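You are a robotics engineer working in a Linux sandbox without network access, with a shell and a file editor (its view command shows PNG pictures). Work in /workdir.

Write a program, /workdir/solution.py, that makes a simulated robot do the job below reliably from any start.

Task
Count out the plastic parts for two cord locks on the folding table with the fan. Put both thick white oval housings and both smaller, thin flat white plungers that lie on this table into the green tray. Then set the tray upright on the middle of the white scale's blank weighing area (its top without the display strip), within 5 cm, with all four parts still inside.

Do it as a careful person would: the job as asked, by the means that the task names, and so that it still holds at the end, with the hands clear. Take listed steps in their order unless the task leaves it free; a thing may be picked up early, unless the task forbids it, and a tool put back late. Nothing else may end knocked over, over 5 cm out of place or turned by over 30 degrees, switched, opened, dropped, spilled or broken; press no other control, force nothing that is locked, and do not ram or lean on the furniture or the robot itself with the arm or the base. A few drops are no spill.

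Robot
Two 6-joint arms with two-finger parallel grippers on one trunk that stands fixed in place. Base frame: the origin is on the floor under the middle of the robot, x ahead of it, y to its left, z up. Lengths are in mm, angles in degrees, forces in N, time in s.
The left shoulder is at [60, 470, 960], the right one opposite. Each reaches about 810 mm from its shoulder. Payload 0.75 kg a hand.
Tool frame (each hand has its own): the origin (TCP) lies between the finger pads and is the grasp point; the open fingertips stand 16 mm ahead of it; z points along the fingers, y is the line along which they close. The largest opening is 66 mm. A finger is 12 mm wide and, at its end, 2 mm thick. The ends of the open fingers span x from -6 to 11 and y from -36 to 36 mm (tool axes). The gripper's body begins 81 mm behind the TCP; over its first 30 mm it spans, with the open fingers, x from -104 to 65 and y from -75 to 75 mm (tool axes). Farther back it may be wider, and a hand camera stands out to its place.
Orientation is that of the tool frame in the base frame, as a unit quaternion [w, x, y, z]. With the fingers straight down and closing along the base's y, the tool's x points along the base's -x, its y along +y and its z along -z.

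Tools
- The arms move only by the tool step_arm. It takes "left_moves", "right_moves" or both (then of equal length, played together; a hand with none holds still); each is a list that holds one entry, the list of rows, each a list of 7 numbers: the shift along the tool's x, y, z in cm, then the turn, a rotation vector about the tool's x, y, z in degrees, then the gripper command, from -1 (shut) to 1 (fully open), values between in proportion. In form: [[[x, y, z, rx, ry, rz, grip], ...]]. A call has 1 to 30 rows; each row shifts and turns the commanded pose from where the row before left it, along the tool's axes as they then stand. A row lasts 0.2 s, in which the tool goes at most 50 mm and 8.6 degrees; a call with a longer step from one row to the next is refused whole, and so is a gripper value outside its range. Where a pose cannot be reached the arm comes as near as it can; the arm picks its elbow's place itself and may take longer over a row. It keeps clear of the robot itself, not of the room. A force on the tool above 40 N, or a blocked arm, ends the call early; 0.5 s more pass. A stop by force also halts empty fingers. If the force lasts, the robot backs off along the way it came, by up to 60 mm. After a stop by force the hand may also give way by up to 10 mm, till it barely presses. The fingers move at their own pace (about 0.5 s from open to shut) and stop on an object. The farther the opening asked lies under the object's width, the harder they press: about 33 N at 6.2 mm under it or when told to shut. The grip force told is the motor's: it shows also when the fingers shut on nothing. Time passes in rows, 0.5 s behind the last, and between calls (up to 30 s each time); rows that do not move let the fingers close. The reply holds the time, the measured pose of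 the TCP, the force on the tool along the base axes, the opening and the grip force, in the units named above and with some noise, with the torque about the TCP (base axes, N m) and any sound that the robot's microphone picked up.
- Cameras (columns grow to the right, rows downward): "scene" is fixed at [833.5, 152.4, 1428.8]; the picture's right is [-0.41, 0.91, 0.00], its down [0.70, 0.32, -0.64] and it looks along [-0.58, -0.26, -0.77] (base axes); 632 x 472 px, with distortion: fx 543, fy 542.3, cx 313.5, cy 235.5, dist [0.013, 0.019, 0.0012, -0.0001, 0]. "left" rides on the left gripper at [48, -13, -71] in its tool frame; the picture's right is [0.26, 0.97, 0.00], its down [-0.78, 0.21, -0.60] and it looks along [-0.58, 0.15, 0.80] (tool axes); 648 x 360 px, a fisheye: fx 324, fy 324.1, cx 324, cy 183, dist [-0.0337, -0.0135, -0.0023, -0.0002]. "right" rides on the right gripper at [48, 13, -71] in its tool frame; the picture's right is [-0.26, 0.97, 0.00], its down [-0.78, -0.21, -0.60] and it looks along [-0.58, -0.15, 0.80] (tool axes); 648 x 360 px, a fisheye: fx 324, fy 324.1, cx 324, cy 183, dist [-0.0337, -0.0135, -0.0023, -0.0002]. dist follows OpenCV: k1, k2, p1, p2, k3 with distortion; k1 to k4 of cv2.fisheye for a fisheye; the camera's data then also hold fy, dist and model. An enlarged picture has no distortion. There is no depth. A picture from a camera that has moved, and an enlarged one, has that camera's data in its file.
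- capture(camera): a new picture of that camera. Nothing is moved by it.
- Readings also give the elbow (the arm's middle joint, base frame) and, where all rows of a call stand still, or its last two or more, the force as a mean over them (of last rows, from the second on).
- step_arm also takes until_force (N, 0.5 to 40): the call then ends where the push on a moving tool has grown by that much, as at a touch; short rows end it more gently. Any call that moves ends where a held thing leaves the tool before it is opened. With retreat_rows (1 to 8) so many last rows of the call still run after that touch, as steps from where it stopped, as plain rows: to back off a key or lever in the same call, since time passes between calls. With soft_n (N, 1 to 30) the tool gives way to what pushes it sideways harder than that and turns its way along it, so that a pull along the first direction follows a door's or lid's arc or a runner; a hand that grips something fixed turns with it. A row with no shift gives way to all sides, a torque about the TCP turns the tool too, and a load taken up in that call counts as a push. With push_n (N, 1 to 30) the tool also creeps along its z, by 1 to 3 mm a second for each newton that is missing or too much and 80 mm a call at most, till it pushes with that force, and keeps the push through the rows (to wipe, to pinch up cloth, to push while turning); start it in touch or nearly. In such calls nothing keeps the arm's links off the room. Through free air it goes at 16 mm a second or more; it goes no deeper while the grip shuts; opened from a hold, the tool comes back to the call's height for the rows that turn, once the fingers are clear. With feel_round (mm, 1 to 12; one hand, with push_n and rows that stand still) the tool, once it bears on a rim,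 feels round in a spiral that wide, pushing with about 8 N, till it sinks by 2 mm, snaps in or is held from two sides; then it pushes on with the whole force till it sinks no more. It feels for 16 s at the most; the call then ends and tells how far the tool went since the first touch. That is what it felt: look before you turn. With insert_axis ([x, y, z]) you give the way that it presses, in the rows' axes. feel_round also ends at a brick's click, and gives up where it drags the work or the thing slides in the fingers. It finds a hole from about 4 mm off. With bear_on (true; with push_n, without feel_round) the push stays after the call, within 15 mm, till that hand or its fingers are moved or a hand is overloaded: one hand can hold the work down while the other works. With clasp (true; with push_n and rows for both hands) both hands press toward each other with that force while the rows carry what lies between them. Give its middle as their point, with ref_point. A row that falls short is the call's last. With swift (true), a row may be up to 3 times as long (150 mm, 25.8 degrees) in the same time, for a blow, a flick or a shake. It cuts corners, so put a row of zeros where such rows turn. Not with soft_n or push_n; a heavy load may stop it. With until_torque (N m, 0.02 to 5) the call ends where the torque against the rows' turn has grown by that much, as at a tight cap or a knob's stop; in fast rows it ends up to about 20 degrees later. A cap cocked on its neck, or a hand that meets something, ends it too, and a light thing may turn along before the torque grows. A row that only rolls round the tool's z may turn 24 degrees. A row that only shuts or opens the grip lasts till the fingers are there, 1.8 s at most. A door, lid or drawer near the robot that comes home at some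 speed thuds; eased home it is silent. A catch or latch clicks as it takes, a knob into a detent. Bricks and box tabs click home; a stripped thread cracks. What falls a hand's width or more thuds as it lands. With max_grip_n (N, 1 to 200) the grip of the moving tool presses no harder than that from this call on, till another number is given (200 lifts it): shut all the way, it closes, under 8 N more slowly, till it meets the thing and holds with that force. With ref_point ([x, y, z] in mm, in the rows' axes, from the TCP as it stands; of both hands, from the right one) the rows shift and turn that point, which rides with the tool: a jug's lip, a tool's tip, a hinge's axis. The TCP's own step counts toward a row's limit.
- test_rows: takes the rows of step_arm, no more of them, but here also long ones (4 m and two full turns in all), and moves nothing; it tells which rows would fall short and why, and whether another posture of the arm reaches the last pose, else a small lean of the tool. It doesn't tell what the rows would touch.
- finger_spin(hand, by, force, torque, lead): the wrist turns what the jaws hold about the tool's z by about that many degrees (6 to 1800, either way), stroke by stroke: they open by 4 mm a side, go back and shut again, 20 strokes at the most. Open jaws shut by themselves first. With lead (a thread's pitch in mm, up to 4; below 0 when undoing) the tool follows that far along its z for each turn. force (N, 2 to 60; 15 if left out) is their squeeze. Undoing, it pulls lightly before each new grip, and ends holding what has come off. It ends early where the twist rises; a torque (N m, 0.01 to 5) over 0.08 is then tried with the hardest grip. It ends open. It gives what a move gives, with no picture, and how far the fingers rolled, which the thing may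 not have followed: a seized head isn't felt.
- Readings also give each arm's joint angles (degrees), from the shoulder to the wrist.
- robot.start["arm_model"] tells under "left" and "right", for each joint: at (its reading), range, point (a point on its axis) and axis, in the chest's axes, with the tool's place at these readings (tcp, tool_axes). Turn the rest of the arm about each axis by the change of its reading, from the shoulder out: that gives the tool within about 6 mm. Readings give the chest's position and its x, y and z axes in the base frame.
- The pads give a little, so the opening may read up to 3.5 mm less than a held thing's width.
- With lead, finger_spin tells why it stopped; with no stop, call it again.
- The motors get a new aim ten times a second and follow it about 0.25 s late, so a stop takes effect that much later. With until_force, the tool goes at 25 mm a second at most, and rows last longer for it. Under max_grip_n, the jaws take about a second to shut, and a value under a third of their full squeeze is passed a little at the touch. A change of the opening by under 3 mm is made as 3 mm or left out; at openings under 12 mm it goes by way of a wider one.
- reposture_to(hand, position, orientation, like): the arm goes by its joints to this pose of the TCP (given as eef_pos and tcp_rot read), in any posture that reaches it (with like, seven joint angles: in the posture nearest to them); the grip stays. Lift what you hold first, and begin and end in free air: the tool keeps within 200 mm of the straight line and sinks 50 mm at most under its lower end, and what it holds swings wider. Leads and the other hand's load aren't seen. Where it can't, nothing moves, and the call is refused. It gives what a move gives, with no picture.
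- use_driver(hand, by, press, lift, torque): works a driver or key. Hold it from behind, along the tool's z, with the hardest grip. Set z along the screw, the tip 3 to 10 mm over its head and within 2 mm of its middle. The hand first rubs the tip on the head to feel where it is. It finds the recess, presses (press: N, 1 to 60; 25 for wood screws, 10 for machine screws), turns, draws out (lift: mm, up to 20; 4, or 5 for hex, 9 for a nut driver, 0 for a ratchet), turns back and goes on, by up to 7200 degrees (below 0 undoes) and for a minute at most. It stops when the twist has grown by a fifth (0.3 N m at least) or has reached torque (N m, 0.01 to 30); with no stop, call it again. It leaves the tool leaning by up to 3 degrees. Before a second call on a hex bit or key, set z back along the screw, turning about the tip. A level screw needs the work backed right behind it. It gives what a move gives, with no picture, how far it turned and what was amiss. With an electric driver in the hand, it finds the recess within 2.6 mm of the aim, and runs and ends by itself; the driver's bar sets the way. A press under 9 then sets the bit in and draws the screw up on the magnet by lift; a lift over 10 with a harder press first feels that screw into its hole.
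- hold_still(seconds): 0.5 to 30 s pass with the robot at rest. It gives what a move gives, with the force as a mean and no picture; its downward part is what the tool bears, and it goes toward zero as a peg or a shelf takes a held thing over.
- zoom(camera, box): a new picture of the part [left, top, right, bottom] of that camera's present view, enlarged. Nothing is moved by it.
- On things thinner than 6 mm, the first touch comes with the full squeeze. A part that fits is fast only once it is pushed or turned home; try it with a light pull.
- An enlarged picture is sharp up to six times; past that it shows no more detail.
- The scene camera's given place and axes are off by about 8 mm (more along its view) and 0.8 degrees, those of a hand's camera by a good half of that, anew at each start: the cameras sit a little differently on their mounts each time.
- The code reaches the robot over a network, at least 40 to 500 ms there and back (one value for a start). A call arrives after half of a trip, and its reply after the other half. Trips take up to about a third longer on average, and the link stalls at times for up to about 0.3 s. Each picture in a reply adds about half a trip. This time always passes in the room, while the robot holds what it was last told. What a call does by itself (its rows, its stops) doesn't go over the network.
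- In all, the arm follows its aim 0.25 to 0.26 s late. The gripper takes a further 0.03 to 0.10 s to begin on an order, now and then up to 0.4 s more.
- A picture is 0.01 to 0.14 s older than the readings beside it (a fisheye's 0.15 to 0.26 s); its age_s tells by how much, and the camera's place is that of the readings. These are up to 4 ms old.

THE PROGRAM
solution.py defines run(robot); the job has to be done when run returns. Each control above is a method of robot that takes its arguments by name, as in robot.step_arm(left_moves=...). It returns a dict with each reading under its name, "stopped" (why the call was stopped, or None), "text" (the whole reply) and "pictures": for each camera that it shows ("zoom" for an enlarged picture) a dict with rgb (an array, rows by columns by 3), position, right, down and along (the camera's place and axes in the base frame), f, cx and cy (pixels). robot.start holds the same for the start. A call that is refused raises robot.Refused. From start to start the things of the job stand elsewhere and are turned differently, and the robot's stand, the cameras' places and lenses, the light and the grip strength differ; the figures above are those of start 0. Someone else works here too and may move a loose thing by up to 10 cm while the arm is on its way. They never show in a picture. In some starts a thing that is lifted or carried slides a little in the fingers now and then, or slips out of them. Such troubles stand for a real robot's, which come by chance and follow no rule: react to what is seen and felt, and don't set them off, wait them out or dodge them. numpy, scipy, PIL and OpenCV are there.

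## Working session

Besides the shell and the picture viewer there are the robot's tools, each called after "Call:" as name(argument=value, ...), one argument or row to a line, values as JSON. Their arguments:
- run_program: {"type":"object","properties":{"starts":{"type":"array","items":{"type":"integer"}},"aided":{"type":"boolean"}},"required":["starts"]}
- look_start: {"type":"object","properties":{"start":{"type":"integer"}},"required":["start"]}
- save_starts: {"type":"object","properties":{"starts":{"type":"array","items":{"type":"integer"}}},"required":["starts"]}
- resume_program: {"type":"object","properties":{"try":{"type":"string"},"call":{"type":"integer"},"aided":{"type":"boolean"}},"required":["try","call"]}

Start 0 reads:
time_s: 0.0
left_eef_pos: [398.8, 125.5, 942.4]
left_tcp_rot: [-0.004, 0.002, 1.0, 0.005]
left_wrist_force: [0.2, -0.3, 0.7]
left_wrist_torque: [0.01, 0.05, 0.04]
left_gripper_width: 66.0
left_grip_force: 0.1
left_joint angles: [45.5, 27.4, 0.0, 73.5, 0.0, 79.9, 45.3]
left_elbow: [194.1, 334.1, 1198.9]
right_eef_pos: [511.5, -308.5, 918.7]
right_tcp_rot: [-0.005, -0.001, 1.0, -0.004]
right_wrist_force: [-0.1, -0.3, 0.3]
right_wrist_torque: [-0.01, 0.03, -0.01]
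right_gripper_width: 66.0
right_grip_force: 0.0
right_joint angles: [19.8, 27.8, 0.0, 77.5, -0.2, 75.4, 19.6]
right_elbow: [241.1, -405.0, 1198.0]
chest position: [-0.0, 0.1, 960.0]
chest axes: [[1.0, -0.0002, 0.0], [0.0002, 1.0, 0.0], [0.0, 0.0, 1.0]]
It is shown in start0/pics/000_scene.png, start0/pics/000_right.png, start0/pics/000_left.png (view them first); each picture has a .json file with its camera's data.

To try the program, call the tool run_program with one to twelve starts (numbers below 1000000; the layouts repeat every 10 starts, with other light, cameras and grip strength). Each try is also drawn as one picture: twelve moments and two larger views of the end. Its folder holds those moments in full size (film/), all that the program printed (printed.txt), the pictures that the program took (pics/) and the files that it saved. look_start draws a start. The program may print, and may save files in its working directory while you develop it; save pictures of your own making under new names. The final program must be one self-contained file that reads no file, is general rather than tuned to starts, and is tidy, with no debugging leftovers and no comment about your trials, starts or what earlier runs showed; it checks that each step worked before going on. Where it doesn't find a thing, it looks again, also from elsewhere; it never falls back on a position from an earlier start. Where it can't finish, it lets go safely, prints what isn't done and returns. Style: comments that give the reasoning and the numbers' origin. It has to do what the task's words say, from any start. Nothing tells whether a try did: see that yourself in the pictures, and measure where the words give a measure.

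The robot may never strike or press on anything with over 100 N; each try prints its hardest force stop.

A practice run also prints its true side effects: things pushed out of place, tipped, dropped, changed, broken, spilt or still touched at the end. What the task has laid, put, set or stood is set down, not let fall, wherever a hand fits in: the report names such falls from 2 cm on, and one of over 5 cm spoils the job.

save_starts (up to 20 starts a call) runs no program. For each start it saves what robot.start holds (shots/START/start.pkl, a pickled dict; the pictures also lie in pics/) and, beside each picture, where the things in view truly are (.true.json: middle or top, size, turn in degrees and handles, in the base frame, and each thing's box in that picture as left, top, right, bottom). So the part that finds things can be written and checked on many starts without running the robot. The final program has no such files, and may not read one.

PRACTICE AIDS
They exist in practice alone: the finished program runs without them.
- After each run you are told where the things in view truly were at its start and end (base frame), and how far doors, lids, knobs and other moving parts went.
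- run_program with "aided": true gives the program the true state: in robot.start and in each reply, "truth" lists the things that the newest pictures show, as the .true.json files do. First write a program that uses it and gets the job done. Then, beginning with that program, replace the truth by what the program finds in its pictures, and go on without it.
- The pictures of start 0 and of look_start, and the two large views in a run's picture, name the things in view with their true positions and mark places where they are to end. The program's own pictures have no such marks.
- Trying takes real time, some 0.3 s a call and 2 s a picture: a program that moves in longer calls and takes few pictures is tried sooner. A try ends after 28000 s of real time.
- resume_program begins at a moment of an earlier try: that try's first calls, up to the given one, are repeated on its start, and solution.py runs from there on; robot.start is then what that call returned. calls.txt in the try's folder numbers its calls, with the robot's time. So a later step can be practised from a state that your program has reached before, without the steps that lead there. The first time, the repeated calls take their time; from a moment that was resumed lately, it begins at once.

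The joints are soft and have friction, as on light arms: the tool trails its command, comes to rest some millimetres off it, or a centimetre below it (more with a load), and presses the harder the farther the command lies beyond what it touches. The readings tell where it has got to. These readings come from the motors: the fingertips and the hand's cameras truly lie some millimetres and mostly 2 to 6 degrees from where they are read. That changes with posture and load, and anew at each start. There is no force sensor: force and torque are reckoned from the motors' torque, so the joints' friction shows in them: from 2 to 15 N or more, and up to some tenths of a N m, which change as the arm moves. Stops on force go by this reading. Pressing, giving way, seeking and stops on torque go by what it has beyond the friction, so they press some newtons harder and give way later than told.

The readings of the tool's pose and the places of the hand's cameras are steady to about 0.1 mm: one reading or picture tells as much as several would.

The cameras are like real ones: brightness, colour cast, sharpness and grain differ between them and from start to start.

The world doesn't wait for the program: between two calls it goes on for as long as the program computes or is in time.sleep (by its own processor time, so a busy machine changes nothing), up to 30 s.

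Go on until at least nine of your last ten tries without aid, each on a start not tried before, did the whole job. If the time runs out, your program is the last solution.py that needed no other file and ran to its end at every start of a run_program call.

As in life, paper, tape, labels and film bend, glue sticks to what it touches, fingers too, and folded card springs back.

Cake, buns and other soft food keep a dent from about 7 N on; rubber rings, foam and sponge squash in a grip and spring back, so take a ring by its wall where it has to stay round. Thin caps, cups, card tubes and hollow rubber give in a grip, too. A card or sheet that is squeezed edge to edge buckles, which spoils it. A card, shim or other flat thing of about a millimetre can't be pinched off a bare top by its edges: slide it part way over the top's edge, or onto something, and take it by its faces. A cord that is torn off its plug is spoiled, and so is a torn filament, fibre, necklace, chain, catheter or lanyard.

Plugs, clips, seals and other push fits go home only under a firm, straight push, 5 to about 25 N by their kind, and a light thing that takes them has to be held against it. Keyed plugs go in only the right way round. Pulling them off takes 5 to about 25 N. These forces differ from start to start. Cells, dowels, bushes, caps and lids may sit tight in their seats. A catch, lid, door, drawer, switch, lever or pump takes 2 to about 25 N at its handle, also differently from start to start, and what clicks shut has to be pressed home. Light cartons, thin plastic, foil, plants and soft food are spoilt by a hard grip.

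```bash
cd /workdir; ls -laR . | head -50; cat start0/pics/*.json; nproc; python3 -c "import cv2, scipy, numpy; print(cv2.__version__, scipy.__version__, numpy.__version__)"; pip list 2>/dev/null
```

```text
.:
total 16
drwxr-xr-x  4 agent agent 4096 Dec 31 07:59 .
drwxr-xr-x 22 root  root  4096 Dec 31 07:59 ..
drwxr-xr-x  2 agent agent 4096 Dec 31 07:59 pics
drwxr-xr-x  3 agent agent 4096 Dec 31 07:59 start0

./pics:
total 8
drwxr-xr-x 2 agent agent 4096 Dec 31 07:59 .
drwxr-xr-x 4 agent agent 4096 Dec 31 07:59 ..

./start0:
total 12
drwxr-xr-x 3 agent agent 4096 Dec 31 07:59 .
drwxr-xr-x 4 agent agent 4096 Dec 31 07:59 ..
drwxr-xr-x 2 agent agent 4096 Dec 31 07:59 pics

./start0/pics:
total 1120
drwxr-xr-x 2 agent agent   4096 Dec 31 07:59 .
drwxr-xr-x 3 agent agent   4096 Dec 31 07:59 ..
-rw-r--r-- 1 agent agent    275 Jan  1  1970 000_left.json
-rw-r--r-- 1 agent agent 360323 Jan  1  1970 000_left.png
-rw-r--r-- 1 agent agent    273 Jan  1  1970 000_right.json
-rw-r--r-- 1 agent agent 350388 Jan  1  1970 000_right.png
-rw-r--r-- 1 agent agent    272 Jan  1  1970 000_scene.json
-rw-r--r-- 1 agent agent 410925 Jan  1  1970 000_scene.png
{"position": [351.2, 112.1, 1013.4], "right": [-0.2532, 0.9673, 0.0121], "down": [0.7818, 0.1972, 0.5915], "along": [0.5698, 0.1593, -0.8062], "f": 324.0, "cx": 324.0, "cy": 183.0, "fy": 324.1, "dist": [-0.0337, -0.0135, -0.0023, -0.0002], "model": "fisheye", "age_s": 0.156}{"position": [463.0, -294.6, 989.1], "right": [0.2535, 0.9673, -0.0082], "down": [0.7822, -0.2001, 0.59], "along": [0.5691, -0.1559, -0.8074], "f": 324.0, "cx": 324.0, "cy": 183.0, "fy": 324.1, "dist": [-0.0337, -0.0135, -0.0023, -0.0002], "model": "fisheye", "age_s": 0.2}{"position": [833.5, 152.4, 1428.8], "right": [-0.4127, 0.9109, 0.0], "down": [0.7034, 0.3187,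 -0.6353], "along": [-0.5787, -0.2622, -0.7723], "f": 543.0, "cx": 313.5, "cy": 235.5, "fy": 542.3, "dist": [0.013, 0.019, 0.0012, -0.0001, 0], "model": "radial", "age_s": 0.052}2
4.12.0 1.16.1 2.3.5
```

View /workdir/start0/pics/000_scene.png

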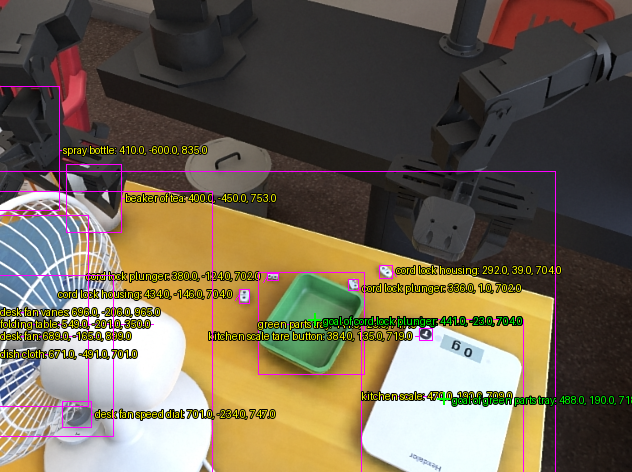

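View /workdir/start0/pics/000_right.png

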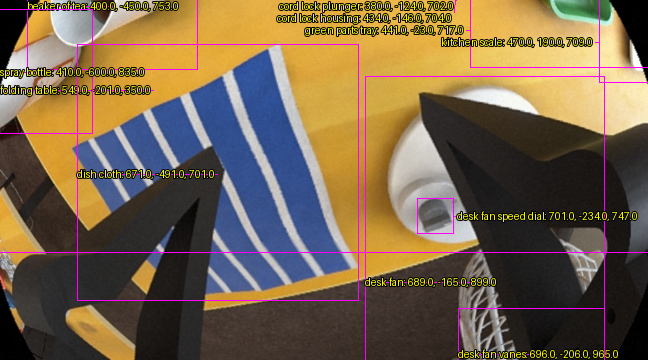

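View /workdir/start0/pics/000_left.png

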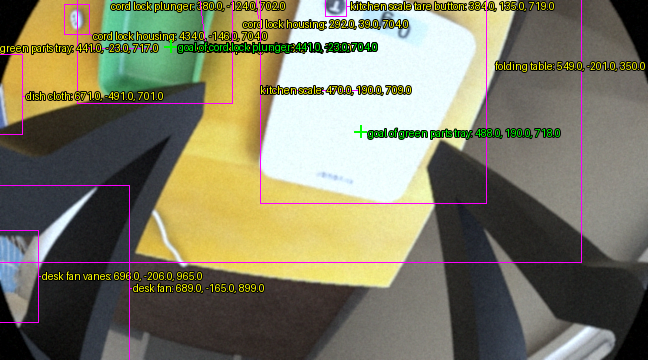

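Call:
save_starts(
  starts=[0,1,2,3,4,5,6,7,8,9,10,11,12,13,14,15,16,17,18,19],
)

```text
shots/0: start.pkl, pics/000_scene.true.json, pics/000_right.true.json, pics/000_left.true.json
shots/1: start.pkl, pics/000_scene.true.json, pics/000_right.true.json, pics/000_left.true.json
shots/2: start.pkl, pics/000_scene.true.json, pics/000_right.true.json, pics/000_left.true.json
shots/3: start.pkl, pics/000_scene.true.json, pics/000_right.true.json, pics/000_left.true.json
shots/4: start.pkl, pics/000_scene.true.json, pics/000_right.true.json, pics/000_left.true.json
shots/5: start.pkl, pics/000_scene.true.json, pics/000_right.true.json, pics/000_left.true.json
shots/6: start.pkl, pics/000_scene.true.json, pics/000_right.true.json, pics/000_left.true.json
shots/7: start.pkl, pics/000_scene.true.json, pics/000_right.true.json, pics/000_left.true.json
shots/8: start.pkl, pics/000_scene.true.json, pics/000_right.true.json, pics/000_left.true.json
shots/9: start.pkl, pics/000_scene.true.json, pics/000_right.true.json, pics/000_left.true.json
shots/10: start.pkl, pics/000_scene.true.json, pics/000_right.true.json, pics/000_left.true.json
shots/11: start.pkl, pics/000_scene.true.json, pics/000_right.true.json, pics/000_left.true.json
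shots/12: start.pkl, pics/000_scene.true.json, pics/000_right.true.json, pics/000_left.true.json
shots/13: start.pkl, pics/000_scene.true.json, pics/000_right.true.json, pics/000_left.true.json
shots/14: start.pkl, pics/000_scene.true.json, pics/000_right.true.json, pics/000_left.true.json
shots/15: start.pkl, pics/000_scene.true.json, pics/000_right.true.json, pics/000_left.true.json
shots/16: start.pkl, pics/000_scene.true.json, pics/000_right.true.json, pics/000_left.true.json
shots/17: start.pkl, pics/000_scene.true.json, pics/000_right.true.json, pics/000_left.true.json
shots/18: start.pkl, pics/000_scene.true.json, pics/000_right.true.json, pics/000_left.true.json
shots/19: start.pkl, pics/000_scene.true.json, pics/000_right.true.json, pics/000_left.true.json
```

```bash
cd /workdir; ls -R shots | head -40; cat shots/0/pics/*scene*.true.json
```

```text
shots:
0
1
10
11
12
13
14
15
16
17
18
19
2
3
4
5
6
7
8
9

shots/0:
pics
start.pkl

shots/0/pics:
000_left.json
000_left.png
000_left.true.json
000_right.json
000_right.png
000_right.true.json
000_scene.json
000_scene.png
000_scene.true.json

shots/1:
pics
start.pkl
{"time_s": 0.0, "things": [{"name": "cord lock housing", "centre": [292.0, 39.0, 704.0], "size": [24.0, 16.0, 8.0], "yaw": 64.0, "tilt": 0, "foot_top_z": [700.0, 708.0], "box": [379, 265, 392, 278]}, {"name": "pass tray", "top": [441.0, -23.0, 704.0], "size": [122.0, 92.0], "yaw": -3.0}, {"name": "cord lock plunger", "centre": [380.0, -124.0, 702.0], "size": [18.0, 14.0, 4.0], "yaw": 107.0, "tilt": 0, "foot_top_z": [700.0, 703.0], "box": [267, 273, 278, 280]}, {"name": "cord lock housing", "centre": [434.0, -146.0, 704.0], "size": [24.0, 16.0, 8.0], "yaw": -153.0, "tilt": 0, "foot_top_z": [700.0, 708.0], "box": [239, 289, 249, 303]}, {"name": "cord lock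 plunger", "centre": [336.0, 1.0, 702.0], "size": [18.0, 14.0, 4.0], "yaw": -138.0, "tilt": 0, "foot_top_z": [700.0, 703.0], "box": [348, 279, 358, 290]}, {"name": "green parts tray", "centre": [441.0, -23.0, 717.0], "size": [140.0, 110.0, 35.0], "yaw": -3.0, "tilt": 0, "foot_top_z": [700.0, 735.0], "box": [258, 272, 364, 374]}, {"name": "kitchen scale pan", "top": [488.0, 190.0, 718.0], "size": [146.0, 140.0], "yaw": -90.0}, {"name": "desk fan vanes", "centre": [696.0, -206.0, 965.0], "moves": "turns", "axis": [-0.17, 0.98, 0.0], "pivot": [692.0, -180.0, 965.0], "now": -0.0, "shut_open": [0.0, 180.0], "box": [-9, 215, 88, 406]}, {"name": "kitchen scale tare button", "centre": [384.0, 135.0, 719.0], "handles": [[384.0, 135.0, 720.0]], "moves": "slides", "axis": [0.0, 0.0, -1.0], "now": -0.0, "shut_open": [0.0, 2.0], "box": [419, 328, 432, 340]}, {"name": "beaker of tea", "centre": [400.0, -450.0, 753.0], "size": [74.0, 72.0, 105.0], "yaw": -90.0, "tilt": 0, "foot_top_z": [700.0, 805.0], "box": [66, 164, 121, 232]}, {"name": "kitchen scale", "centre": [470.0, 190.0, 709.0], "size": [170.0, 220.0, 18.0], "yaw": -90.0, "tilt": 0, "foot_top_z": [700.0, 718.0], "box": [361, 319, 523, 476]}, {"name": "desk fan", "centre": [689.0, -165.0, 899.0], "size": [268.0, 220.0, 399.0], "yaw": 10.0, "tilt": 0, "foot_top_z": [700.0, 1099.0], "handles": [[690.0, -170.0, 837.0]], "box": [-11, 191, 212, 478]}, {"name": "desk fan speed dial", "centre": [701.0, -234.0, 747.0], "handles": [[701.0, -234.0, 746.0]], "moves": "turns", "axis": [0.0, 0.0, -1.0], "pivot": [701.0, -234.0, 736.0], "now": 0.0, "shut_open": [0.0, 120.0], "box": [62, 401, 91, 427]}, {"name": "folding table", "centre": [549.0, -201.0, 350.0], "size": [1060.0, 550.0, 700.0], "yaw": -84.0, "tilt": 0, "foot_top_z": [0.0, 700.0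], "box": [-11, 171, 555, 478]}, {"name": "dish cloth", "centre": [671.0, -491.0, 701.0], "corners": [[827.0, -633.0, 701.0], [809.0, -331.0, 703.0], [505.0, -344.0, 701.0], [524.0, -646.0, 702.0]], "top_z": 703.0, "own_corners": [[505.0, -344.0, 701.0], [524.0, -646.0, 702.0], [827.0, -633.0, 701.0], [809.0, -331.0, 703.0]], "lies_open": 1.0, "box": [-10, 275, 113, 436]}, {"name": "spray bottle", "centre": [410.0, -600.0, 835.0], "size": [111.0, 58.0, 270.0], "yaw": -84.0, "tilt": 0, "foot_top_z": [700.0, 970.0], "box": [-9, 86, 59, 210]}]}
```

```bash
cd /workdir; cat > /tmp/a.py <<'E'
import pickle, json, numpy as np, cv2
for s in range(20):
    d=pickle.load(open(f'shots/{s}/start.pkl','rb'))
    if s==0:
        for k,v in d.items():
            if k!='pictures': print(k,v)
        print({k:(v if k!='rgb' else v.shape) for k,v in d['pictures']['left'].items()})
    th={}
    for c in ['scene','left','right']:
        for t in json.load(open(f'shots/{s}/pics/000_{c}.true.json'))['things']:
            th[(t['name'],tuple(t.get('centre',t.get('top'))))]=t
    print('---',s,d['left_eef_pos'],d['right_eef_pos'],d['chest position'] if 'chest position' in d else '', d['pictures']['scene']['position'], d['pictures']['scene']['along'],d['pictures']['scene']['f'],d['pictures']['scene']['rgb'].shape,d['pictures']['left']['rgb'].shape,d['pictures']['left']['f'])
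    if s<11:
      for k in sorted(th):
        t=th[k]
        if 'vanes' in k[0] or 'dial' in k[0]: continue
        print('   ',k,t.get('size'),t.get('yaw'),t.get('tilt'),t.get('foot_top_z'))
ims=[cv2.resize(cv2.imread(f'shots/{s}/pics/000_scene.png'),(632,472)) for s in range(20)]
for i,im in enumerate(ims): cv2.putText(im,str(i),(10,30),0,1,(0,255,0),2)
for j in range(0,20,6):
    a=(ims[j:j+6]+[ims[0]*0]*6)[:6]
    cv2.imwrite(f'/tmp/m{j//6}.png',np.vstack([np.hstack(a[:3]),np.hstack(a[3:])]))
E
python3 /tmp/a.py
```

```text
stopped None
text time_s: 0.0
left_eef_pos: [398.8, 125.5, 942.4]
left_tcp_rot: [-0.004, 0.002, 1.0, 0.005]
left_wrist_force: [0.2, -0.3, 0.7]
left_wrist_torque: [0.01, 0.05, 0.04]
left_gripper_width: 66.0
left_grip_force: 0.1
left_joint angles: [45.5, 27.4, 0.0, 73.5, 0.0, 79.9, 45.3]
left_elbow: [194.1, 334.1, 1198.9]
right_eef_pos: [511.5, -308.5, 918.7]
right_tcp_rot: [-0.005, -0.001, 1.0, -0.004]
right_wrist_force: [-0.1, -0.3, 0.3]
right_wrist_torque: [-0.01, 0.03, -0.01]
right_gripper_width: 66.0
right_grip_force: 0.0
right_joint angles: [19.8, 27.8, 0.0, 77.5, -0.2, 75.4, 19.6]
right_elbow: [241.1, -405.0, 1198.0]
chest position: [-0.0, 0.1, 960.0]
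chest axes: [[1.0, -0.0002, 0.0], [0.0002, 1.0, 0.0], [0.0, 0.0, 1.0]]
time_s 0.0
left_eef_pos [398.8, 125.5, 942.4]
left_tcp_rot [-0.004, 0.002, 1.0, 0.005]
left_wrist_force [0.2, -0.3, 0.7]
left_wrist_torque [0.01, 0.05, 0.04]
left_gripper_width 66.0
left_grip_force 0.1
left_joint angles [45.5, 27.4, 0.0, 73.5, 0.0, 79.9, 45.3]
left_elbow [194.1, 334.1, 1198.9]
right_eef_pos [511.5, -308.5, 918.7]
right_tcp_rot [-0.005, -0.001, 1.0, -0.004]
right_wrist_force [-0.1, -0.3, 0.3]
right_wrist_torque [-0.01, 0.03, -0.01]
right_gripper_width 66.0
right_grip_force 0.0
right_joint angles [19.8, 27.8, 0.0, 77.5, -0.2, 75.4, 19.6]
right_elbow [241.1, -405.0, 1198.0]
chest position [-0.0, 0.1, 960.0]
chest axes [[1.0, -0.0002, 0.0], [0.0002, 1.0, 0.0], [0.0, 0.0, 1.0]]
arm_model {'left': {'at': [45.48, 27.44, 0.0, 73.47, 0.02, 79.85, 45.28], 'range': [[-175.0, 175.0], [-104.0, 70.0], [0.0, 0.0], [2.0, 178.0], [-175.0, 175.0], [-105.0, 126.0], [-175.0, 175.0]], 'point': [[60.0, 470.0, -48.0], [60.0, 470.0, 0.0], [60.0, 470.0, 0.0], [194.0, 333.7, 238.8], [331.7, 193.7, 200.9], [400.5, 123.7, 182.0], [399.5, 124.7, 77.3]], 'axis': [[0.0, 0.0, -1.0], [0.713, 0.7011, 0.0], [0.0, 0.0, 0.0], [0.713, 0.7011, 0.0], [-0.6885, 0.7001, 0.1893], [0.713, 0.7012, -0.0004], [0.0096, -0.0092, 0.9999]], 'slides': [False, False, False, False, False, False, False], 'tcp': [398.7, 125.5, -17.7], 'tool_axes': [[-1.0, 0.0025, 0.0088], [0.0026, 1.0, 0.0092], [-0.0088, 0.0092, -0.9999]]}, 'right': {'at': [19.75, 27.81, 0.0, 77.49, -0.16, 75.39, 19.6], 'range': [[-175.0, 175.0], [-104.0, 70.0], [0.0, 0.0], [2.0, 178.0], [-175.0, 175.0], [-105.0, 126.0], [-175.0, 175.0]], 'point': [[60.0, -470.0, -48.1], [60.0, -470.0, 0.0], [60.0, -470.0, 0.0], [241.3, -404.9, 237.6], [422.9, -339.7, 184.8], [513.6, -307.1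, 158.4], [512.6, -307.8, 53.7]], 'axis': [[0.0, 0.0, 1.0], [-0.338, 0.9412, 0.0], [0.0, 0.0, 0.0], [-0.338, 0.9412, 0.0], [0.9078, 0.326, -0.2639], [-0.3387, 0.9409, -0.0028], [-0.0104, -0.0067, -0.9999]], 'slides': [False, False, False, False, False, False, False], 'tcp': [511.6, -308.4, -41.3], 'tool_axes': [[-1.0, -0.0026, 0.0096], [-0.0027, 1.0, -0.0067], [-0.0096, -0.0067, -0.9999]]}}
{'position': array([ 351.2,  112.1, 1013.4]), 'right': array([-0.2532,  0.9673,  0.0121]), 'down': array([0.7818, 0.1972, 0.5915]), 'along': array([ 0.5698,  0.1593, -0.8062]), 'f': 324.0, 'cx': 324.0, 'cy': 183.0, 'fy': 324.1, 'dist': array([-0.0337, -0.0135, -0.0023, -0.0002]), 'model': 'fisheye', 'age_s': 0.156, 'rgb': (360, 648, 3)}
--- 0 [398.8, 125.5, 942.4] [511.5, -308.5, 918.7] [-0.0, 0.1, 960.0] [ 833.5  152.4 1428.8] [-0.5787 -0.2622 -0.7723] 543.0 (472, 632, 3) (360, 648, 3) 324.0
    ('beaker of tea', (400.0, -450.0, 753.0)) [74.0, 72.0, 105.0] -90.0 0 [700.0, 805.0]
    ('cord lock housing', (292.0, 39.0, 704.0)) [24.0, 16.0, 8.0] 64.0 0 [700.0, 708.0]
    ('cord lock housing', (434.0, -146.0, 704.0)) [24.0, 16.0, 8.0] -153.0 0 [700.0, 708.0]
    ('cord lock plunger', (336.0, 1.0, 702.0)) [18.0, 14.0, 4.0] -138.0 0 [700.0, 703.0]
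    ('cord lock plunger', (380.0, -124.0, 702.0)) [18.0, 14.0, 4.0] 107.0 0 [700.0, 703.0]
    ('desk fan', (689.0, -165.0, 899.0)) [268.0, 220.0, 399.0] 10.0 0 [700.0, 1099.0]
    ('dish cloth', (671.0, -491.0, 701.0)) None None None None
    ('folding table', (549.0, -201.0, 350.0)) [1060.0, 550.0, 700.0] -84.0 0 [0.0, 700.0]
    ('green parts tray', (441.0, -23.0, 717.0)) [140.0, 110.0, 35.0] -3.0 0 [700.0, 735.0]
    ('kitchen scale', (470.0, 190.0, 709.0)) [170.0, 220.0, 18.0] -90.0 0 [700.0, 718.0]
    ('kitchen scale pan', (488.0, 190.0, 718.0)) [146.0, 140.0] -90.0 None None
    ('kitchen scale tare button', (384.0, 135.0, 719.0)) None None None None
    ('pass tray', (441.0, -23.0, 704.0)) [122.0, 92.0] -3.0 None None
    ('spray bottle', (410.0, -600.0, 835.0)) [111.0, 58.0, 270.0] -84.0 0 [700.0, 970.0]
--- 1 [351.8, 35.5, 980.1] [354.1, -290.3, 982.4] [0.1, -0.0, 960.0] [  53.7 -731.6 1272.3] [ 0.3548  0.7625 -0.541 ] 575.5 (472, 632, 3) (360, 648, 3) 324.0
    ('beaker of tea', (400.0, -500.0, 753.0)) [74.0, 72.0, 105.0] -90.0 0 [700.0, 805.0]
    ('cord lock housing', (269.0, 103.0, 704.0)) [24.0, 16.0, 8.0] -44.0 0 [700.0, 708.0]
    ('cord lock housing', (366.0, -358.0, 704.0)) [24.0, 16.0, 8.0] 97.0 0 [700.0, 708.0]
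    ('cord lock plunger', (329.0, -210.0, 702.0)) [18.0, 14.0, 4.0] 76.0 0 [700.0, 703.0]
    ('cord lock plunger', (354.0, -262.0, 702.0)) [18.0, 14.0, 4.0] 69.0 0 [700.0, 703.0]
    ('desk fan', (689.0, -215.0, 899.0)) [268.0, 220.0, 399.0] 10.0 0 [700.0, 1099.0]
    ('folding table', (549.0, -251.0, 350.0)) [1060.0, 550.0, 700.0] -84.0 0 [0.0, 700.0]
    ('green parts tray', (401.0, -37.0, 717.0)) [140.0, 110.0, 35.0] -2.0 0 [700.0, 735.0]
    ('kitchen scale', (470.0, 140.0, 709.0)) [170.0, 220.0, 18.0] -90.0 0 [700.0, 718.0]
    ('kitchen scale pan', (488.0, 140.0, 718.0)) [146.0, 140.0] -90.0 None None
    ('kitchen scale tare button', (384.0, 85.0, 719.0)) None None None None
    ('pass tray', (401.0, -37.0, 704.0)) [122.0, 92.0] -2.0 None None
    ('spray bottle', (410.0, -650.0, 835.0)) [111.0, 58.0, 270.0] -84.0 0 [700.0, 970.0]
    ('spray bottle trigger', (406.0, -614.0, 925.0)) None None None None
--- 2 [350.8, 43.2, 967.1] [399.2, -239.1, 986.6] [0.0, -0.1, 960.0] [-132.1 -473.7 1277.5] [ 0.5705  0.5802 -0.5813] 631.2 (472, 632, 3) (360, 648, 3) 324.0
    ('beaker of tea', (400.0, -500.0, 753.0)) [74.0, 72.0, 105.0] -90.0 0 [700.0, 805.0]
    ('cord lock housing', (276.0, -88.0, 704.0)) [24.0, 16.0, 8.0] -84.0 0 [700.0, 708.0]
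    ('cord lock housing', (344.0, -206.0, 704.0)) [24.0, 16.0, 8.0] -66.0 0 [700.0, 708.0]
    ('cord lock plunger', (357.0, -161.0, 702.0)) [18.0, 14.0, 4.0] 165.0 0 [700.0, 703.0]
    ('cord lock plunger', (378.0, -61.0, 702.0)) [18.0, 14.0, 4.0] 173.0 0 [700.0, 703.0]
    ('desk fan', (689.0, -215.0, 899.0)) [268.0, 220.0, 399.0] 10.0 0 [700.0, 1099.0]
    ('folding table', (550.0, -251.0, 350.0)) [1060.0, 550.0, 700.0] -84.0 0 [0.0, 700.0]
    ('green parts tray', (463.0, -114.0, 717.0)) [140.0, 110.0, 35.0] -85.0 0 [700.0, 735.0]
    ('kitchen scale', (470.0, 140.0, 709.0)) [170.0, 220.0, 18.0] -90.0 0 [700.0, 718.0]
    ('kitchen scale pan', (488.0, 140.0, 718.0)) [146.0, 140.0] -90.0 None None
    ('kitchen scale tare button', (384.0, 85.0, 719.0)) None None None None
    ('pass tray', (463.0, -114.0, 704.0)) [122.0, 92.0] -85.0 None None
    ('spray bottle trigger', (406.0, -614.0, 925.0)) None None None None
--- 3 [385.7, 161.3, 977.3] [471.0, -244.3, 928.7] [0.1, 0.1, 960.0] [ -50.7  447.4 1337.7] [ 0.4798 -0.6108 -0.6299] 631.2 (472, 632, 3) (360, 648, 3) 324.0
    ('beaker of tea', (400.0, -450.0, 753.0)) [74.0, 72.0, 105.0] -90.0 0 [700.0, 805.0]
    ('cord lock housing', (325.0, 29.0, 704.0)) [24.0, 16.0, 8.0] -1.0 0 [700.0, 708.0]
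    ('cord lock housing', (383.0, -131.0, 704.0)) [24.0, 16.0, 8.0] 106.0 0 [700.0, 708.0]
    ('cord lock plunger', (325.0, 12.0, 702.0)) [18.0, 14.0, 4.0] -179.0 0 [700.0, 703.0]
    ('cord lock plunger', (387.0, -212.0, 702.0)) [18.0, 14.0, 4.0] 133.0 0 [700.0, 703.0]
    ('desk fan', (689.0, -165.0, 899.0)) [268.0, 220.0, 399.0] 10.0 0 [700.0, 1099.0]
    ('folding table', (549.0, -201.0, 350.0)) [1060.0, 550.0, 700.0] -84.0 0 [0.0, 700.0]
    ('green parts tray', (442.0, 2.0, 717.0)) [140.0, 110.0, 35.0] 179.0 0 [700.0, 735.0]
    ('kitchen scale', (470.0, 190.0, 709.0)) [170.0, 220.0, 18.0] -90.0 0 [700.0, 718.0]
    ('kitchen scale pan', (488.0, 190.0, 718.0)) [146.0, 140.0] -90.0 None None
    ('kitchen scale tare button', (384.0, 135.0, 719.0)) None None None None
    ('pass tray', (442.0, 2.0, 704.0)) [122.0, 92.0] 179.0 None None
    ('spray bottle', (410.0, -600.0, 835.0)) [111.0, 58.0, 270.0] -84.0 0 [700.0, 970.0]
    ('spray bottle trigger', (406.0, -564.0, 925.0)) None None None None
--- 4 [332.4, 122.7, 1001.2] [351.5, -225.6, 932.2] [-0.1, 0.0, 960.0] [ 583.2  341.2 1435.9] [-0.4282 -0.412  -0.8043] 584.1 (472, 632, 3) (360, 648, 3) 324.0
    ('beaker of tea', (350.0, -500.0, 753.0)) [74.0, 72.0, 105.0] -90.0 0 [700.0, 805.0]
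    ('cord lock housing', (266.0, 125.0, 704.0)) [24.0, 16.0, 8.0] 155.0 0 [700.0, 708.0]
    ('cord lock housing', (312.0, -162.0, 704.0)) [24.0, 16.0, 8.0] -1.0 0 [700.0, 708.0]
    ('cord lock plunger', (308.0, -49.0, 702.0)) [18.0, 14.0, 4.0] -58.0 0 [700.0, 703.0]
    ('cord lock plunger', (383.0, -186.0, 702.0)) [18.0, 14.0, 4.0] 166.0 0 [700.0, 703.0]
    ('desk fan', (639.0, -215.0, 899.0)) [268.0, 220.0, 399.0] 10.0 0 [700.0, 1099.0]
    ('folding table', (499.0, -251.0, 350.0)) [1060.0, 550.0, 700.0] -84.0 0 [0.0, 700.0]
    ('green parts tray', (407.0, -51.0, 717.0)) [140.0, 110.0, 35.0] 84.0 0 [700.0, 735.0]
    ('kitchen scale', (420.0, 140.0, 709.0)) [170.0, 220.0, 18.0] -90.0 0 [700.0, 718.0]
    ('kitchen scale pan', (438.0, 140.0, 718.0)) [146.0, 140.0] -90.0 None None
    ('kitchen scale tare button', (334.0, 85.0, 719.0)) None None None None
    ('pass tray', (407.0, -51.0, 704.0)) [122.0, 92.0] 84.0 None None
    ('spray bottle', (360.0, -650.0, 835.0)) [111.0, 58.0, 270.0] -84.0 0 [700.0, 970.0]
    ('spray bottle trigger', (356.0, -614.0, 925.0)) None None None None
--- 5 [343.8, 85.2, 1014.5] [435.8, -271.4, 916.2] [-0.1, -0.1, 960.0] [  90.2 -407.5 1469.9] [ 0.2993  0.5682 -0.7665] 590.5 (472, 632, 3) (360, 648, 3) 324.0
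    ('beaker of tea', (400.0, -450.0, 753.0)) [74.0, 72.0, 105.0] -90.0 0 [700.0, 805.0]
    ('cord lock housing', (301.0, 93.0, 704.0)) [24.0, 16.0, 8.0] 81.0 0 [700.0, 708.0]
    ('cord lock housing', (453.0, -153.0, 704.0)) [24.0, 16.0, 8.0] -128.0 0 [700.0, 708.0]
    ('cord lock plunger', (358.0, -184.0, 702.0)) [18.0, 14.0, 4.0] -86.0 0 [700.0, 703.0]
    ('cord lock plunger', (387.0, -53.0, 702.0)) [18.0, 14.0, 4.0] 59.0 0 [700.0, 703.0]
    ('desk fan', (689.0, -165.0, 899.0)) [268.0, 220.0, 399.0] 10.0 0 [700.0, 1099.0]
    ('dish cloth', (671.0, -491.0, 701.0)) None None None None
    ('folding table', (549.0, -201.0, 350.0)) [1060.0, 550.0, 700.0] -84.0 0 [0.0, 700.0]
    ('green parts tray', (464.0, -31.0, 717.0)) [140.0, 110.0, 35.0] 86.0 0 [700.0, 735.0]
    ('kitchen scale', (470.0, 190.0, 709.0)) [170.0, 220.0, 18.0] -90.0 0 [700.0, 718.0]
    ('kitchen scale pan', (488.0, 190.0, 718.0)) [146.0, 140.0] -90.0 None None
    ('kitchen scale tare button', (384.0, 135.0, 719.0)) None None None None
    ('pass tray', (464.0, -31.0, 704.0)) [122.0, 92.0] 86.0 None None
    ('spray bottle', (410.0, -600.0, 835.0)) [111.0, 58.0, 270.0] -84.0 0 [700.0, 970.0]
--- 6 [397.1, 130.7, 971.6] [404.9, -201.0, 956.4] [0.0, -0.1, 959.9] [ 102.3 -638.6 1246.6] [ 0.3448  0.7703 -0.5364] 556.9 (472, 632, 3) (360, 648, 3) 324.0
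    ('beaker of tea', (450.0, -450.0, 753.0)) [74.0, 72.0, 105.0] -90.0 0 [700.0, 805.0]
    ('cord lock housing', (391.0, 27.0, 704.0)) [24.0, 16.0, 8.0] 169.0 0 [700.0, 708.0]
    ('cord lock housing', (392.0, -279.0, 704.0)) [24.0, 16.0, 8.0] 36.0 0 [700.0, 708.0]
    ('cord lock plunger', (383.0, -59.0, 702.0)) [18.0, 14.0, 4.0] 16.0 0 [700.0, 703.0]
    ('cord lock plunger', (434.0, -169.0, 702.0)) [18.0, 14.0, 4.0] -17.0 0 [700.0, 703.0]
    ('desk fan', (739.0, -165.0, 899.0)) [268.0, 220.0, 399.0] 10.0 0 [700.0, 1099.0]
    ('folding table', (599.0, -201.0, 350.0)) [1060.0, 550.0, 700.0] -84.0 0 [0.0, 700.0]
    ('green parts tray', (500.0, -29.0, 717.0)) [140.0, 110.0, 35.0] -105.0 0 [700.0, 735.0]
    ('kitchen scale', (520.0, 190.0, 709.0)) [170.0, 220.0, 18.0] -90.0 0 [700.0, 718.0]
    ('kitchen scale pan', (538.0, 190.0, 718.0)) [146.0, 140.0] -90.0 None None
    ('kitchen scale tare button', (434.0, 135.0, 719.0)) None None None None
    ('pass tray', (500.0, -29.0, 704.0)) [122.0, 92.0] -105.0 None None
    ('spray bottle', (460.0, -600.0, 835.0)) [111.0, 58.0, 270.0] -84.0 0 [700.0, 970.0]
    ('spray bottle trigger', (456.0, -564.0, 925.0)) None None None None
--- 7 [339.3, 101.6, 990.2] [391.9, -268.8, 947.6] [-0.1, -0.1, 960.0] [ 782.2  166.5 1417.7] [-0.6008 -0.235  -0.7641] 547.0 (472, 632, 3) (360, 648, 3) 324.0
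    ('beaker of tea', (350.0, -450.0, 753.0)) [74.0, 72.0, 105.0] -90.0 0 [700.0, 805.0]
    ('cord lock housing', (279.0, -48.0, 704.0)) [24.0, 16.0, 8.0] 19.0 0 [700.0, 708.0]
    ('cord lock housing', (432.0, -238.0, 704.0)) [24.0, 16.0, 8.0] -79.0 0 [700.0, 708.0]
    ('cord lock plunger', (326.0, -209.0, 702.0)) [18.0, 14.0, 4.0] 127.0 0 [700.0, 703.0]
    ('cord lock plunger', (329.0, 30.0, 702.0)) [18.0, 14.0, 4.0] -83.0 0 [700.0, 703.0]
    ('desk fan', (639.0, -165.0, 899.0)) [268.0, 220.0, 399.0] 10.0 0 [700.0, 1099.0]
    ('dish cloth', (621.0, -491.0, 701.0)) None None None None
    ('folding table', (500.0, -201.0, 350.0)) [1060.0, 550.0, 700.0] -84.0 0 [0.0, 700.0]
    ('green parts tray', (376.0, -74.0, 717.0)) [140.0, 110.0, 35.0] 95.0 0 [700.0, 735.0]
    ('kitchen scale', (420.0, 190.0, 709.0)) [170.0, 220.0, 18.0] -90.0 0 [700.0, 718.0]
    ('kitchen scale pan', (438.0, 190.0, 718.0)) [146.0, 140.0] -90.0 None None
    ('kitchen scale tare button', (334.0, 135.0, 719.0)) None None None None
    ('pass tray', (376.0, -74.0, 704.0)) [122.0, 92.0] 95.0 None None
    ('spray bottle', (360.0, -600.0, 835.0)) [111.0, 58.0, 270.0] -84.0 0 [700.0, 970.0]
--- 8 [400.7, 118.1, 936.5] [419.0, -237.9, 928.7] [0.0, 0.0, 960.1] [ 795.9  271.8 1445.9] [-0.5183 -0.308  -0.7978] 490.2 (472, 632, 3) (360, 648, 3) 324.0
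    ('beaker of tea', (450.0, -400.0, 753.0)) [74.0, 72.0, 105.0] -90.0 0 [700.0, 805.0]
    ('cord lock housing', (437.0, 114.0, 704.0)) [24.0, 16.0, 8.0] -158.0 0 [700.0, 708.0]
    ('cord lock housing', (476.0, -195.0, 704.0)) [24.0, 16.0, 8.0] 137.0 0 [700.0, 708.0]
    ('cord lock plunger', (368.0, -30.0, 702.0)) [18.0, 14.0, 4.0] -102.0 0 [700.0, 703.0]
    ('cord lock plunger', (404.0, -185.0, 702.0)) [18.0, 14.0, 4.0] 65.0 0 [700.0, 703.0]
    ('desk fan', (739.0, -115.0, 899.0)) [268.0, 220.0, 399.0] 10.0 0 [700.0, 1099.0]
    ('folding table', (600.0, -151.0, 350.0)) [1060.0, 550.0, 700.0] -84.0 0 [0.0, 700.0]
    ('green parts tray', (478.0, -2.0, 717.0)) [140.0, 110.0, 35.0] -90.0 0 [700.0, 735.0]
    ('kitchen scale', (520.0, 240.0, 709.0)) [170.0, 220.0, 18.0] -90.0 0 [700.0, 718.0]
    ('kitchen scale pan', (538.0, 240.0, 718.0)) [146.0, 140.0] -90.0 None None
    ('kitchen scale tare button', (434.0, 185.0, 719.0)) None None None None
    ('pass tray', (478.0, -2.0, 704.0)) [122.0, 92.0] -90.0 None None
    ('spray bottle', (460.0, -550.0, 835.0)) [111.0, 58.0, 270.0] -84.0 0 [700.0, 970.0]
    ('spray bottle trigger', (456.0, -514.0, 925.0)) None None None None
--- 9 [402.2, 193.0, 986.3] [387.2, -156.9, 957.5] [-0.0, -0.1, 960.0] [ 873.7  479.1 1284.8] [-0.6088 -0.5231 -0.5964] 592.6 (472, 632, 3) (360, 648, 3) 324.0
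    ('beaker of tea', (400.0, -350.0, 753.0)) [74.0, 72.0, 105.0] -90.0 0 [700.0, 805.0]
    ('cord lock housing', (292.0, 128.0, 704.0)) [24.0, 16.0, 8.0] 44.0 0 [700.0, 708.0]
    ('cord lock housing', (509.0, -177.0, 704.0)) [24.0, 16.0, 8.0] -32.0 0 [700.0, 708.0]
    ('cord lock plunger', (387.0, -109.0, 702.0)) [18.0, 14.0, 4.0] 104.0 0 [700.0, 703.0]
    ('cord lock plunger', (393.0, 161.0, 702.0)) [18.0, 14.0, 4.0] -42.0 0 [700.0, 703.0]
    ('desk fan', (689.0, -65.0, 899.0)) [268.0, 220.0, 399.0] 10.0 0 [700.0, 1099.0]
    ('folding table', (550.0, -101.0, 350.0)) [1060.0, 550.0, 700.0] -84.0 0 [0.0, 700.0]
    ('green parts tray', (432.0, 34.0, 717.0)) [140.0, 110.0, 35.0] 69.0 0 [700.0, 735.0]
    ('kitchen scale', (470.0, 290.0, 709.0)) [170.0, 220.0, 18.0] -90.0 0 [700.0, 718.0]
    ('kitchen scale pan', (488.0, 290.0, 718.0)) [146.0, 140.0] -90.0 None None
    ('kitchen scale tare button', (384.0, 235.0, 719.0)) None None None None
    ('pass tray', (432.0, 34.0, 704.0)) [122.0, 92.0] 69.0 None None
    ('spray bottle', (410.0, -500.0, 835.0)) [111.0, 58.0, 270.0] -84.0 0 [700.0, 970.0]
    ('spray bottle trigger', (406.0, -464.0, 925.0)) None None None None
--- 10 [329.7, 129.6, 1013.0] [438.1, -237.7, 928.8] [-0.1, 0.1, 960.0] [ -34.6 -505.6 1287.1] [ 0.4315  0.7236 -0.5387] 631.2 (472, 632, 3) (360, 648, 3) 324.0
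    ('beaker of tea', (400.0, -450.0, 753.0)) [74.0, 72.0, 105.0] -90.0 0 [700.0, 805.0]
    ('cord lock housing', (292.0, 39.0, 704.0)) [24.0, 16.0, 8.0] 64.0 0 [700.0, 708.0]
    ('cord lock housing', (434.0, -146.0, 704.0)) [24.0, 16.0, 8.0] -153.0 0 [700.0, 708.0]
    ('cord lock plunger', (336.0, 1.0, 702.0)) [18.0, 14.0, 4.0] -138.0 0 [700.0, 703.0]
    ('cord lock plunger', (380.0, -124.0, 702.0)) [18.0, 14.0, 4.0] 107.0 0 [700.0, 703.0]
    ('desk fan', (689.0, -165.0, 899.0)) [268.0, 220.0, 399.0] 10.0 0 [700.0, 1099.0]
    ('dish cloth', (671.0, -491.0, 701.0)) None None None None
    ('folding table', (549.0, -201.0, 350.0)) [1060.0, 550.0, 700.0] -84.0 0 [0.0, 700.0]
    ('green parts tray', (441.0, -23.0, 717.0)) [140.0, 110.0, 35.0] -3.0 0 [700.0, 735.0]
    ('kitchen scale', (470.0, 190.0, 709.0)) [170.0, 220.0, 18.0] -90.0 0 [700.0, 718.0]
    ('kitchen scale pan', (488.0, 190.0, 718.0)) [146.0, 140.0] -90.0 None None
    ('kitchen scale tare button', (384.0, 135.0, 719.0)) None None None None
    ('pass tray', (441.0, -23.0, 704.0)) [122.0, 92.0] -3.0 None None
    ('spray bottle', (410.0, -600.0, 835.0)) [111.0, 58.0, 270.0] -84.0 0 [700.0, 970.0]
--- 11 [400.7, 117.5, 940.4] [346.4, -291.4, 935.0] [0.1, -0.0, 960.0] [-187.  -379.9 1436.6] [ 0.5751  0.4563 -0.679 ] 598.1 (472, 632, 3) (360, 648, 3) 324.0
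--- 12 [350.1, 52.0, 1001.8] [410.8, -297.0, 974.1] [0.1, -0.1, 960.2] [ 813.9    4.1 1407.4] [-0.6326 -0.0922 -0.769 ] 501.3 (472, 632, 3) (360, 648, 3) 324.0
--- 13 [375.9, 183.2, 972.4] [370.1, -193.7, 972.7] [0.1, 0.1, 959.8] [ 709.9  426.2 1338.4] [-0.4875 -0.5348 -0.6902] 534.1 (472, 632, 3) (360, 648, 3) 324.0
--- 14 [397.5, 127.9, 909.7] [443.9, -261.3, 974.8] [-0.0, 0.0, 959.8] [ 996.3  458.3 1540. ] [-0.6257 -0.435  -0.6474] 631.2 (472, 632, 3) (360, 648, 3) 324.0
--- 15 [335.8, 112.7, 1002.9] [433.2, -242.4, 932.4] [-0.1, -0.3, 959.9] [ 182.3  638.5 1248. ] [ 0.1525 -0.7895 -0.5945] 629.1 (472, 632, 3) (360, 648, 3) 324.0
--- 16 [335.5, 113.3, 998.4] [463.7, -248.5, 950.1] [0.0, 0.1, 959.7] [ 838.7  400.8 1328. ] [-0.5827 -0.4898 -0.6486] 539.8 (472, 632, 3) (360, 648, 3) 324.0
--- 17 [402.5, 111.9, 930.5] [422.7, -274.5, 919.8] [0.1, 0.2, 960.2] [-173.2 -298.5 1421.5] [ 0.5927  0.3411 -0.7296] 631.2 (472, 632, 3) (360, 648, 3) 324.0
--- 18 [393.8, 140.6, 940.1] [330.6, -126.8, 987.0] [0.3, 0.0, 960.0] [ 649.1 -413.4 1395.4] [-0.3747  0.5276 -0.7624] 520.8 (472, 632, 3) (360, 648, 3) 324.0
--- 19 [451.7, 294.3, 909.6] [402.5, -111.3, 952.7] [0.1, 0.1, 960.1] [ 130.3  749.1 1295.6] [ 0.2087 -0.7564 -0.6199] 631.2 (472, 632, 3) (360, 648, 3) 324.0
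```

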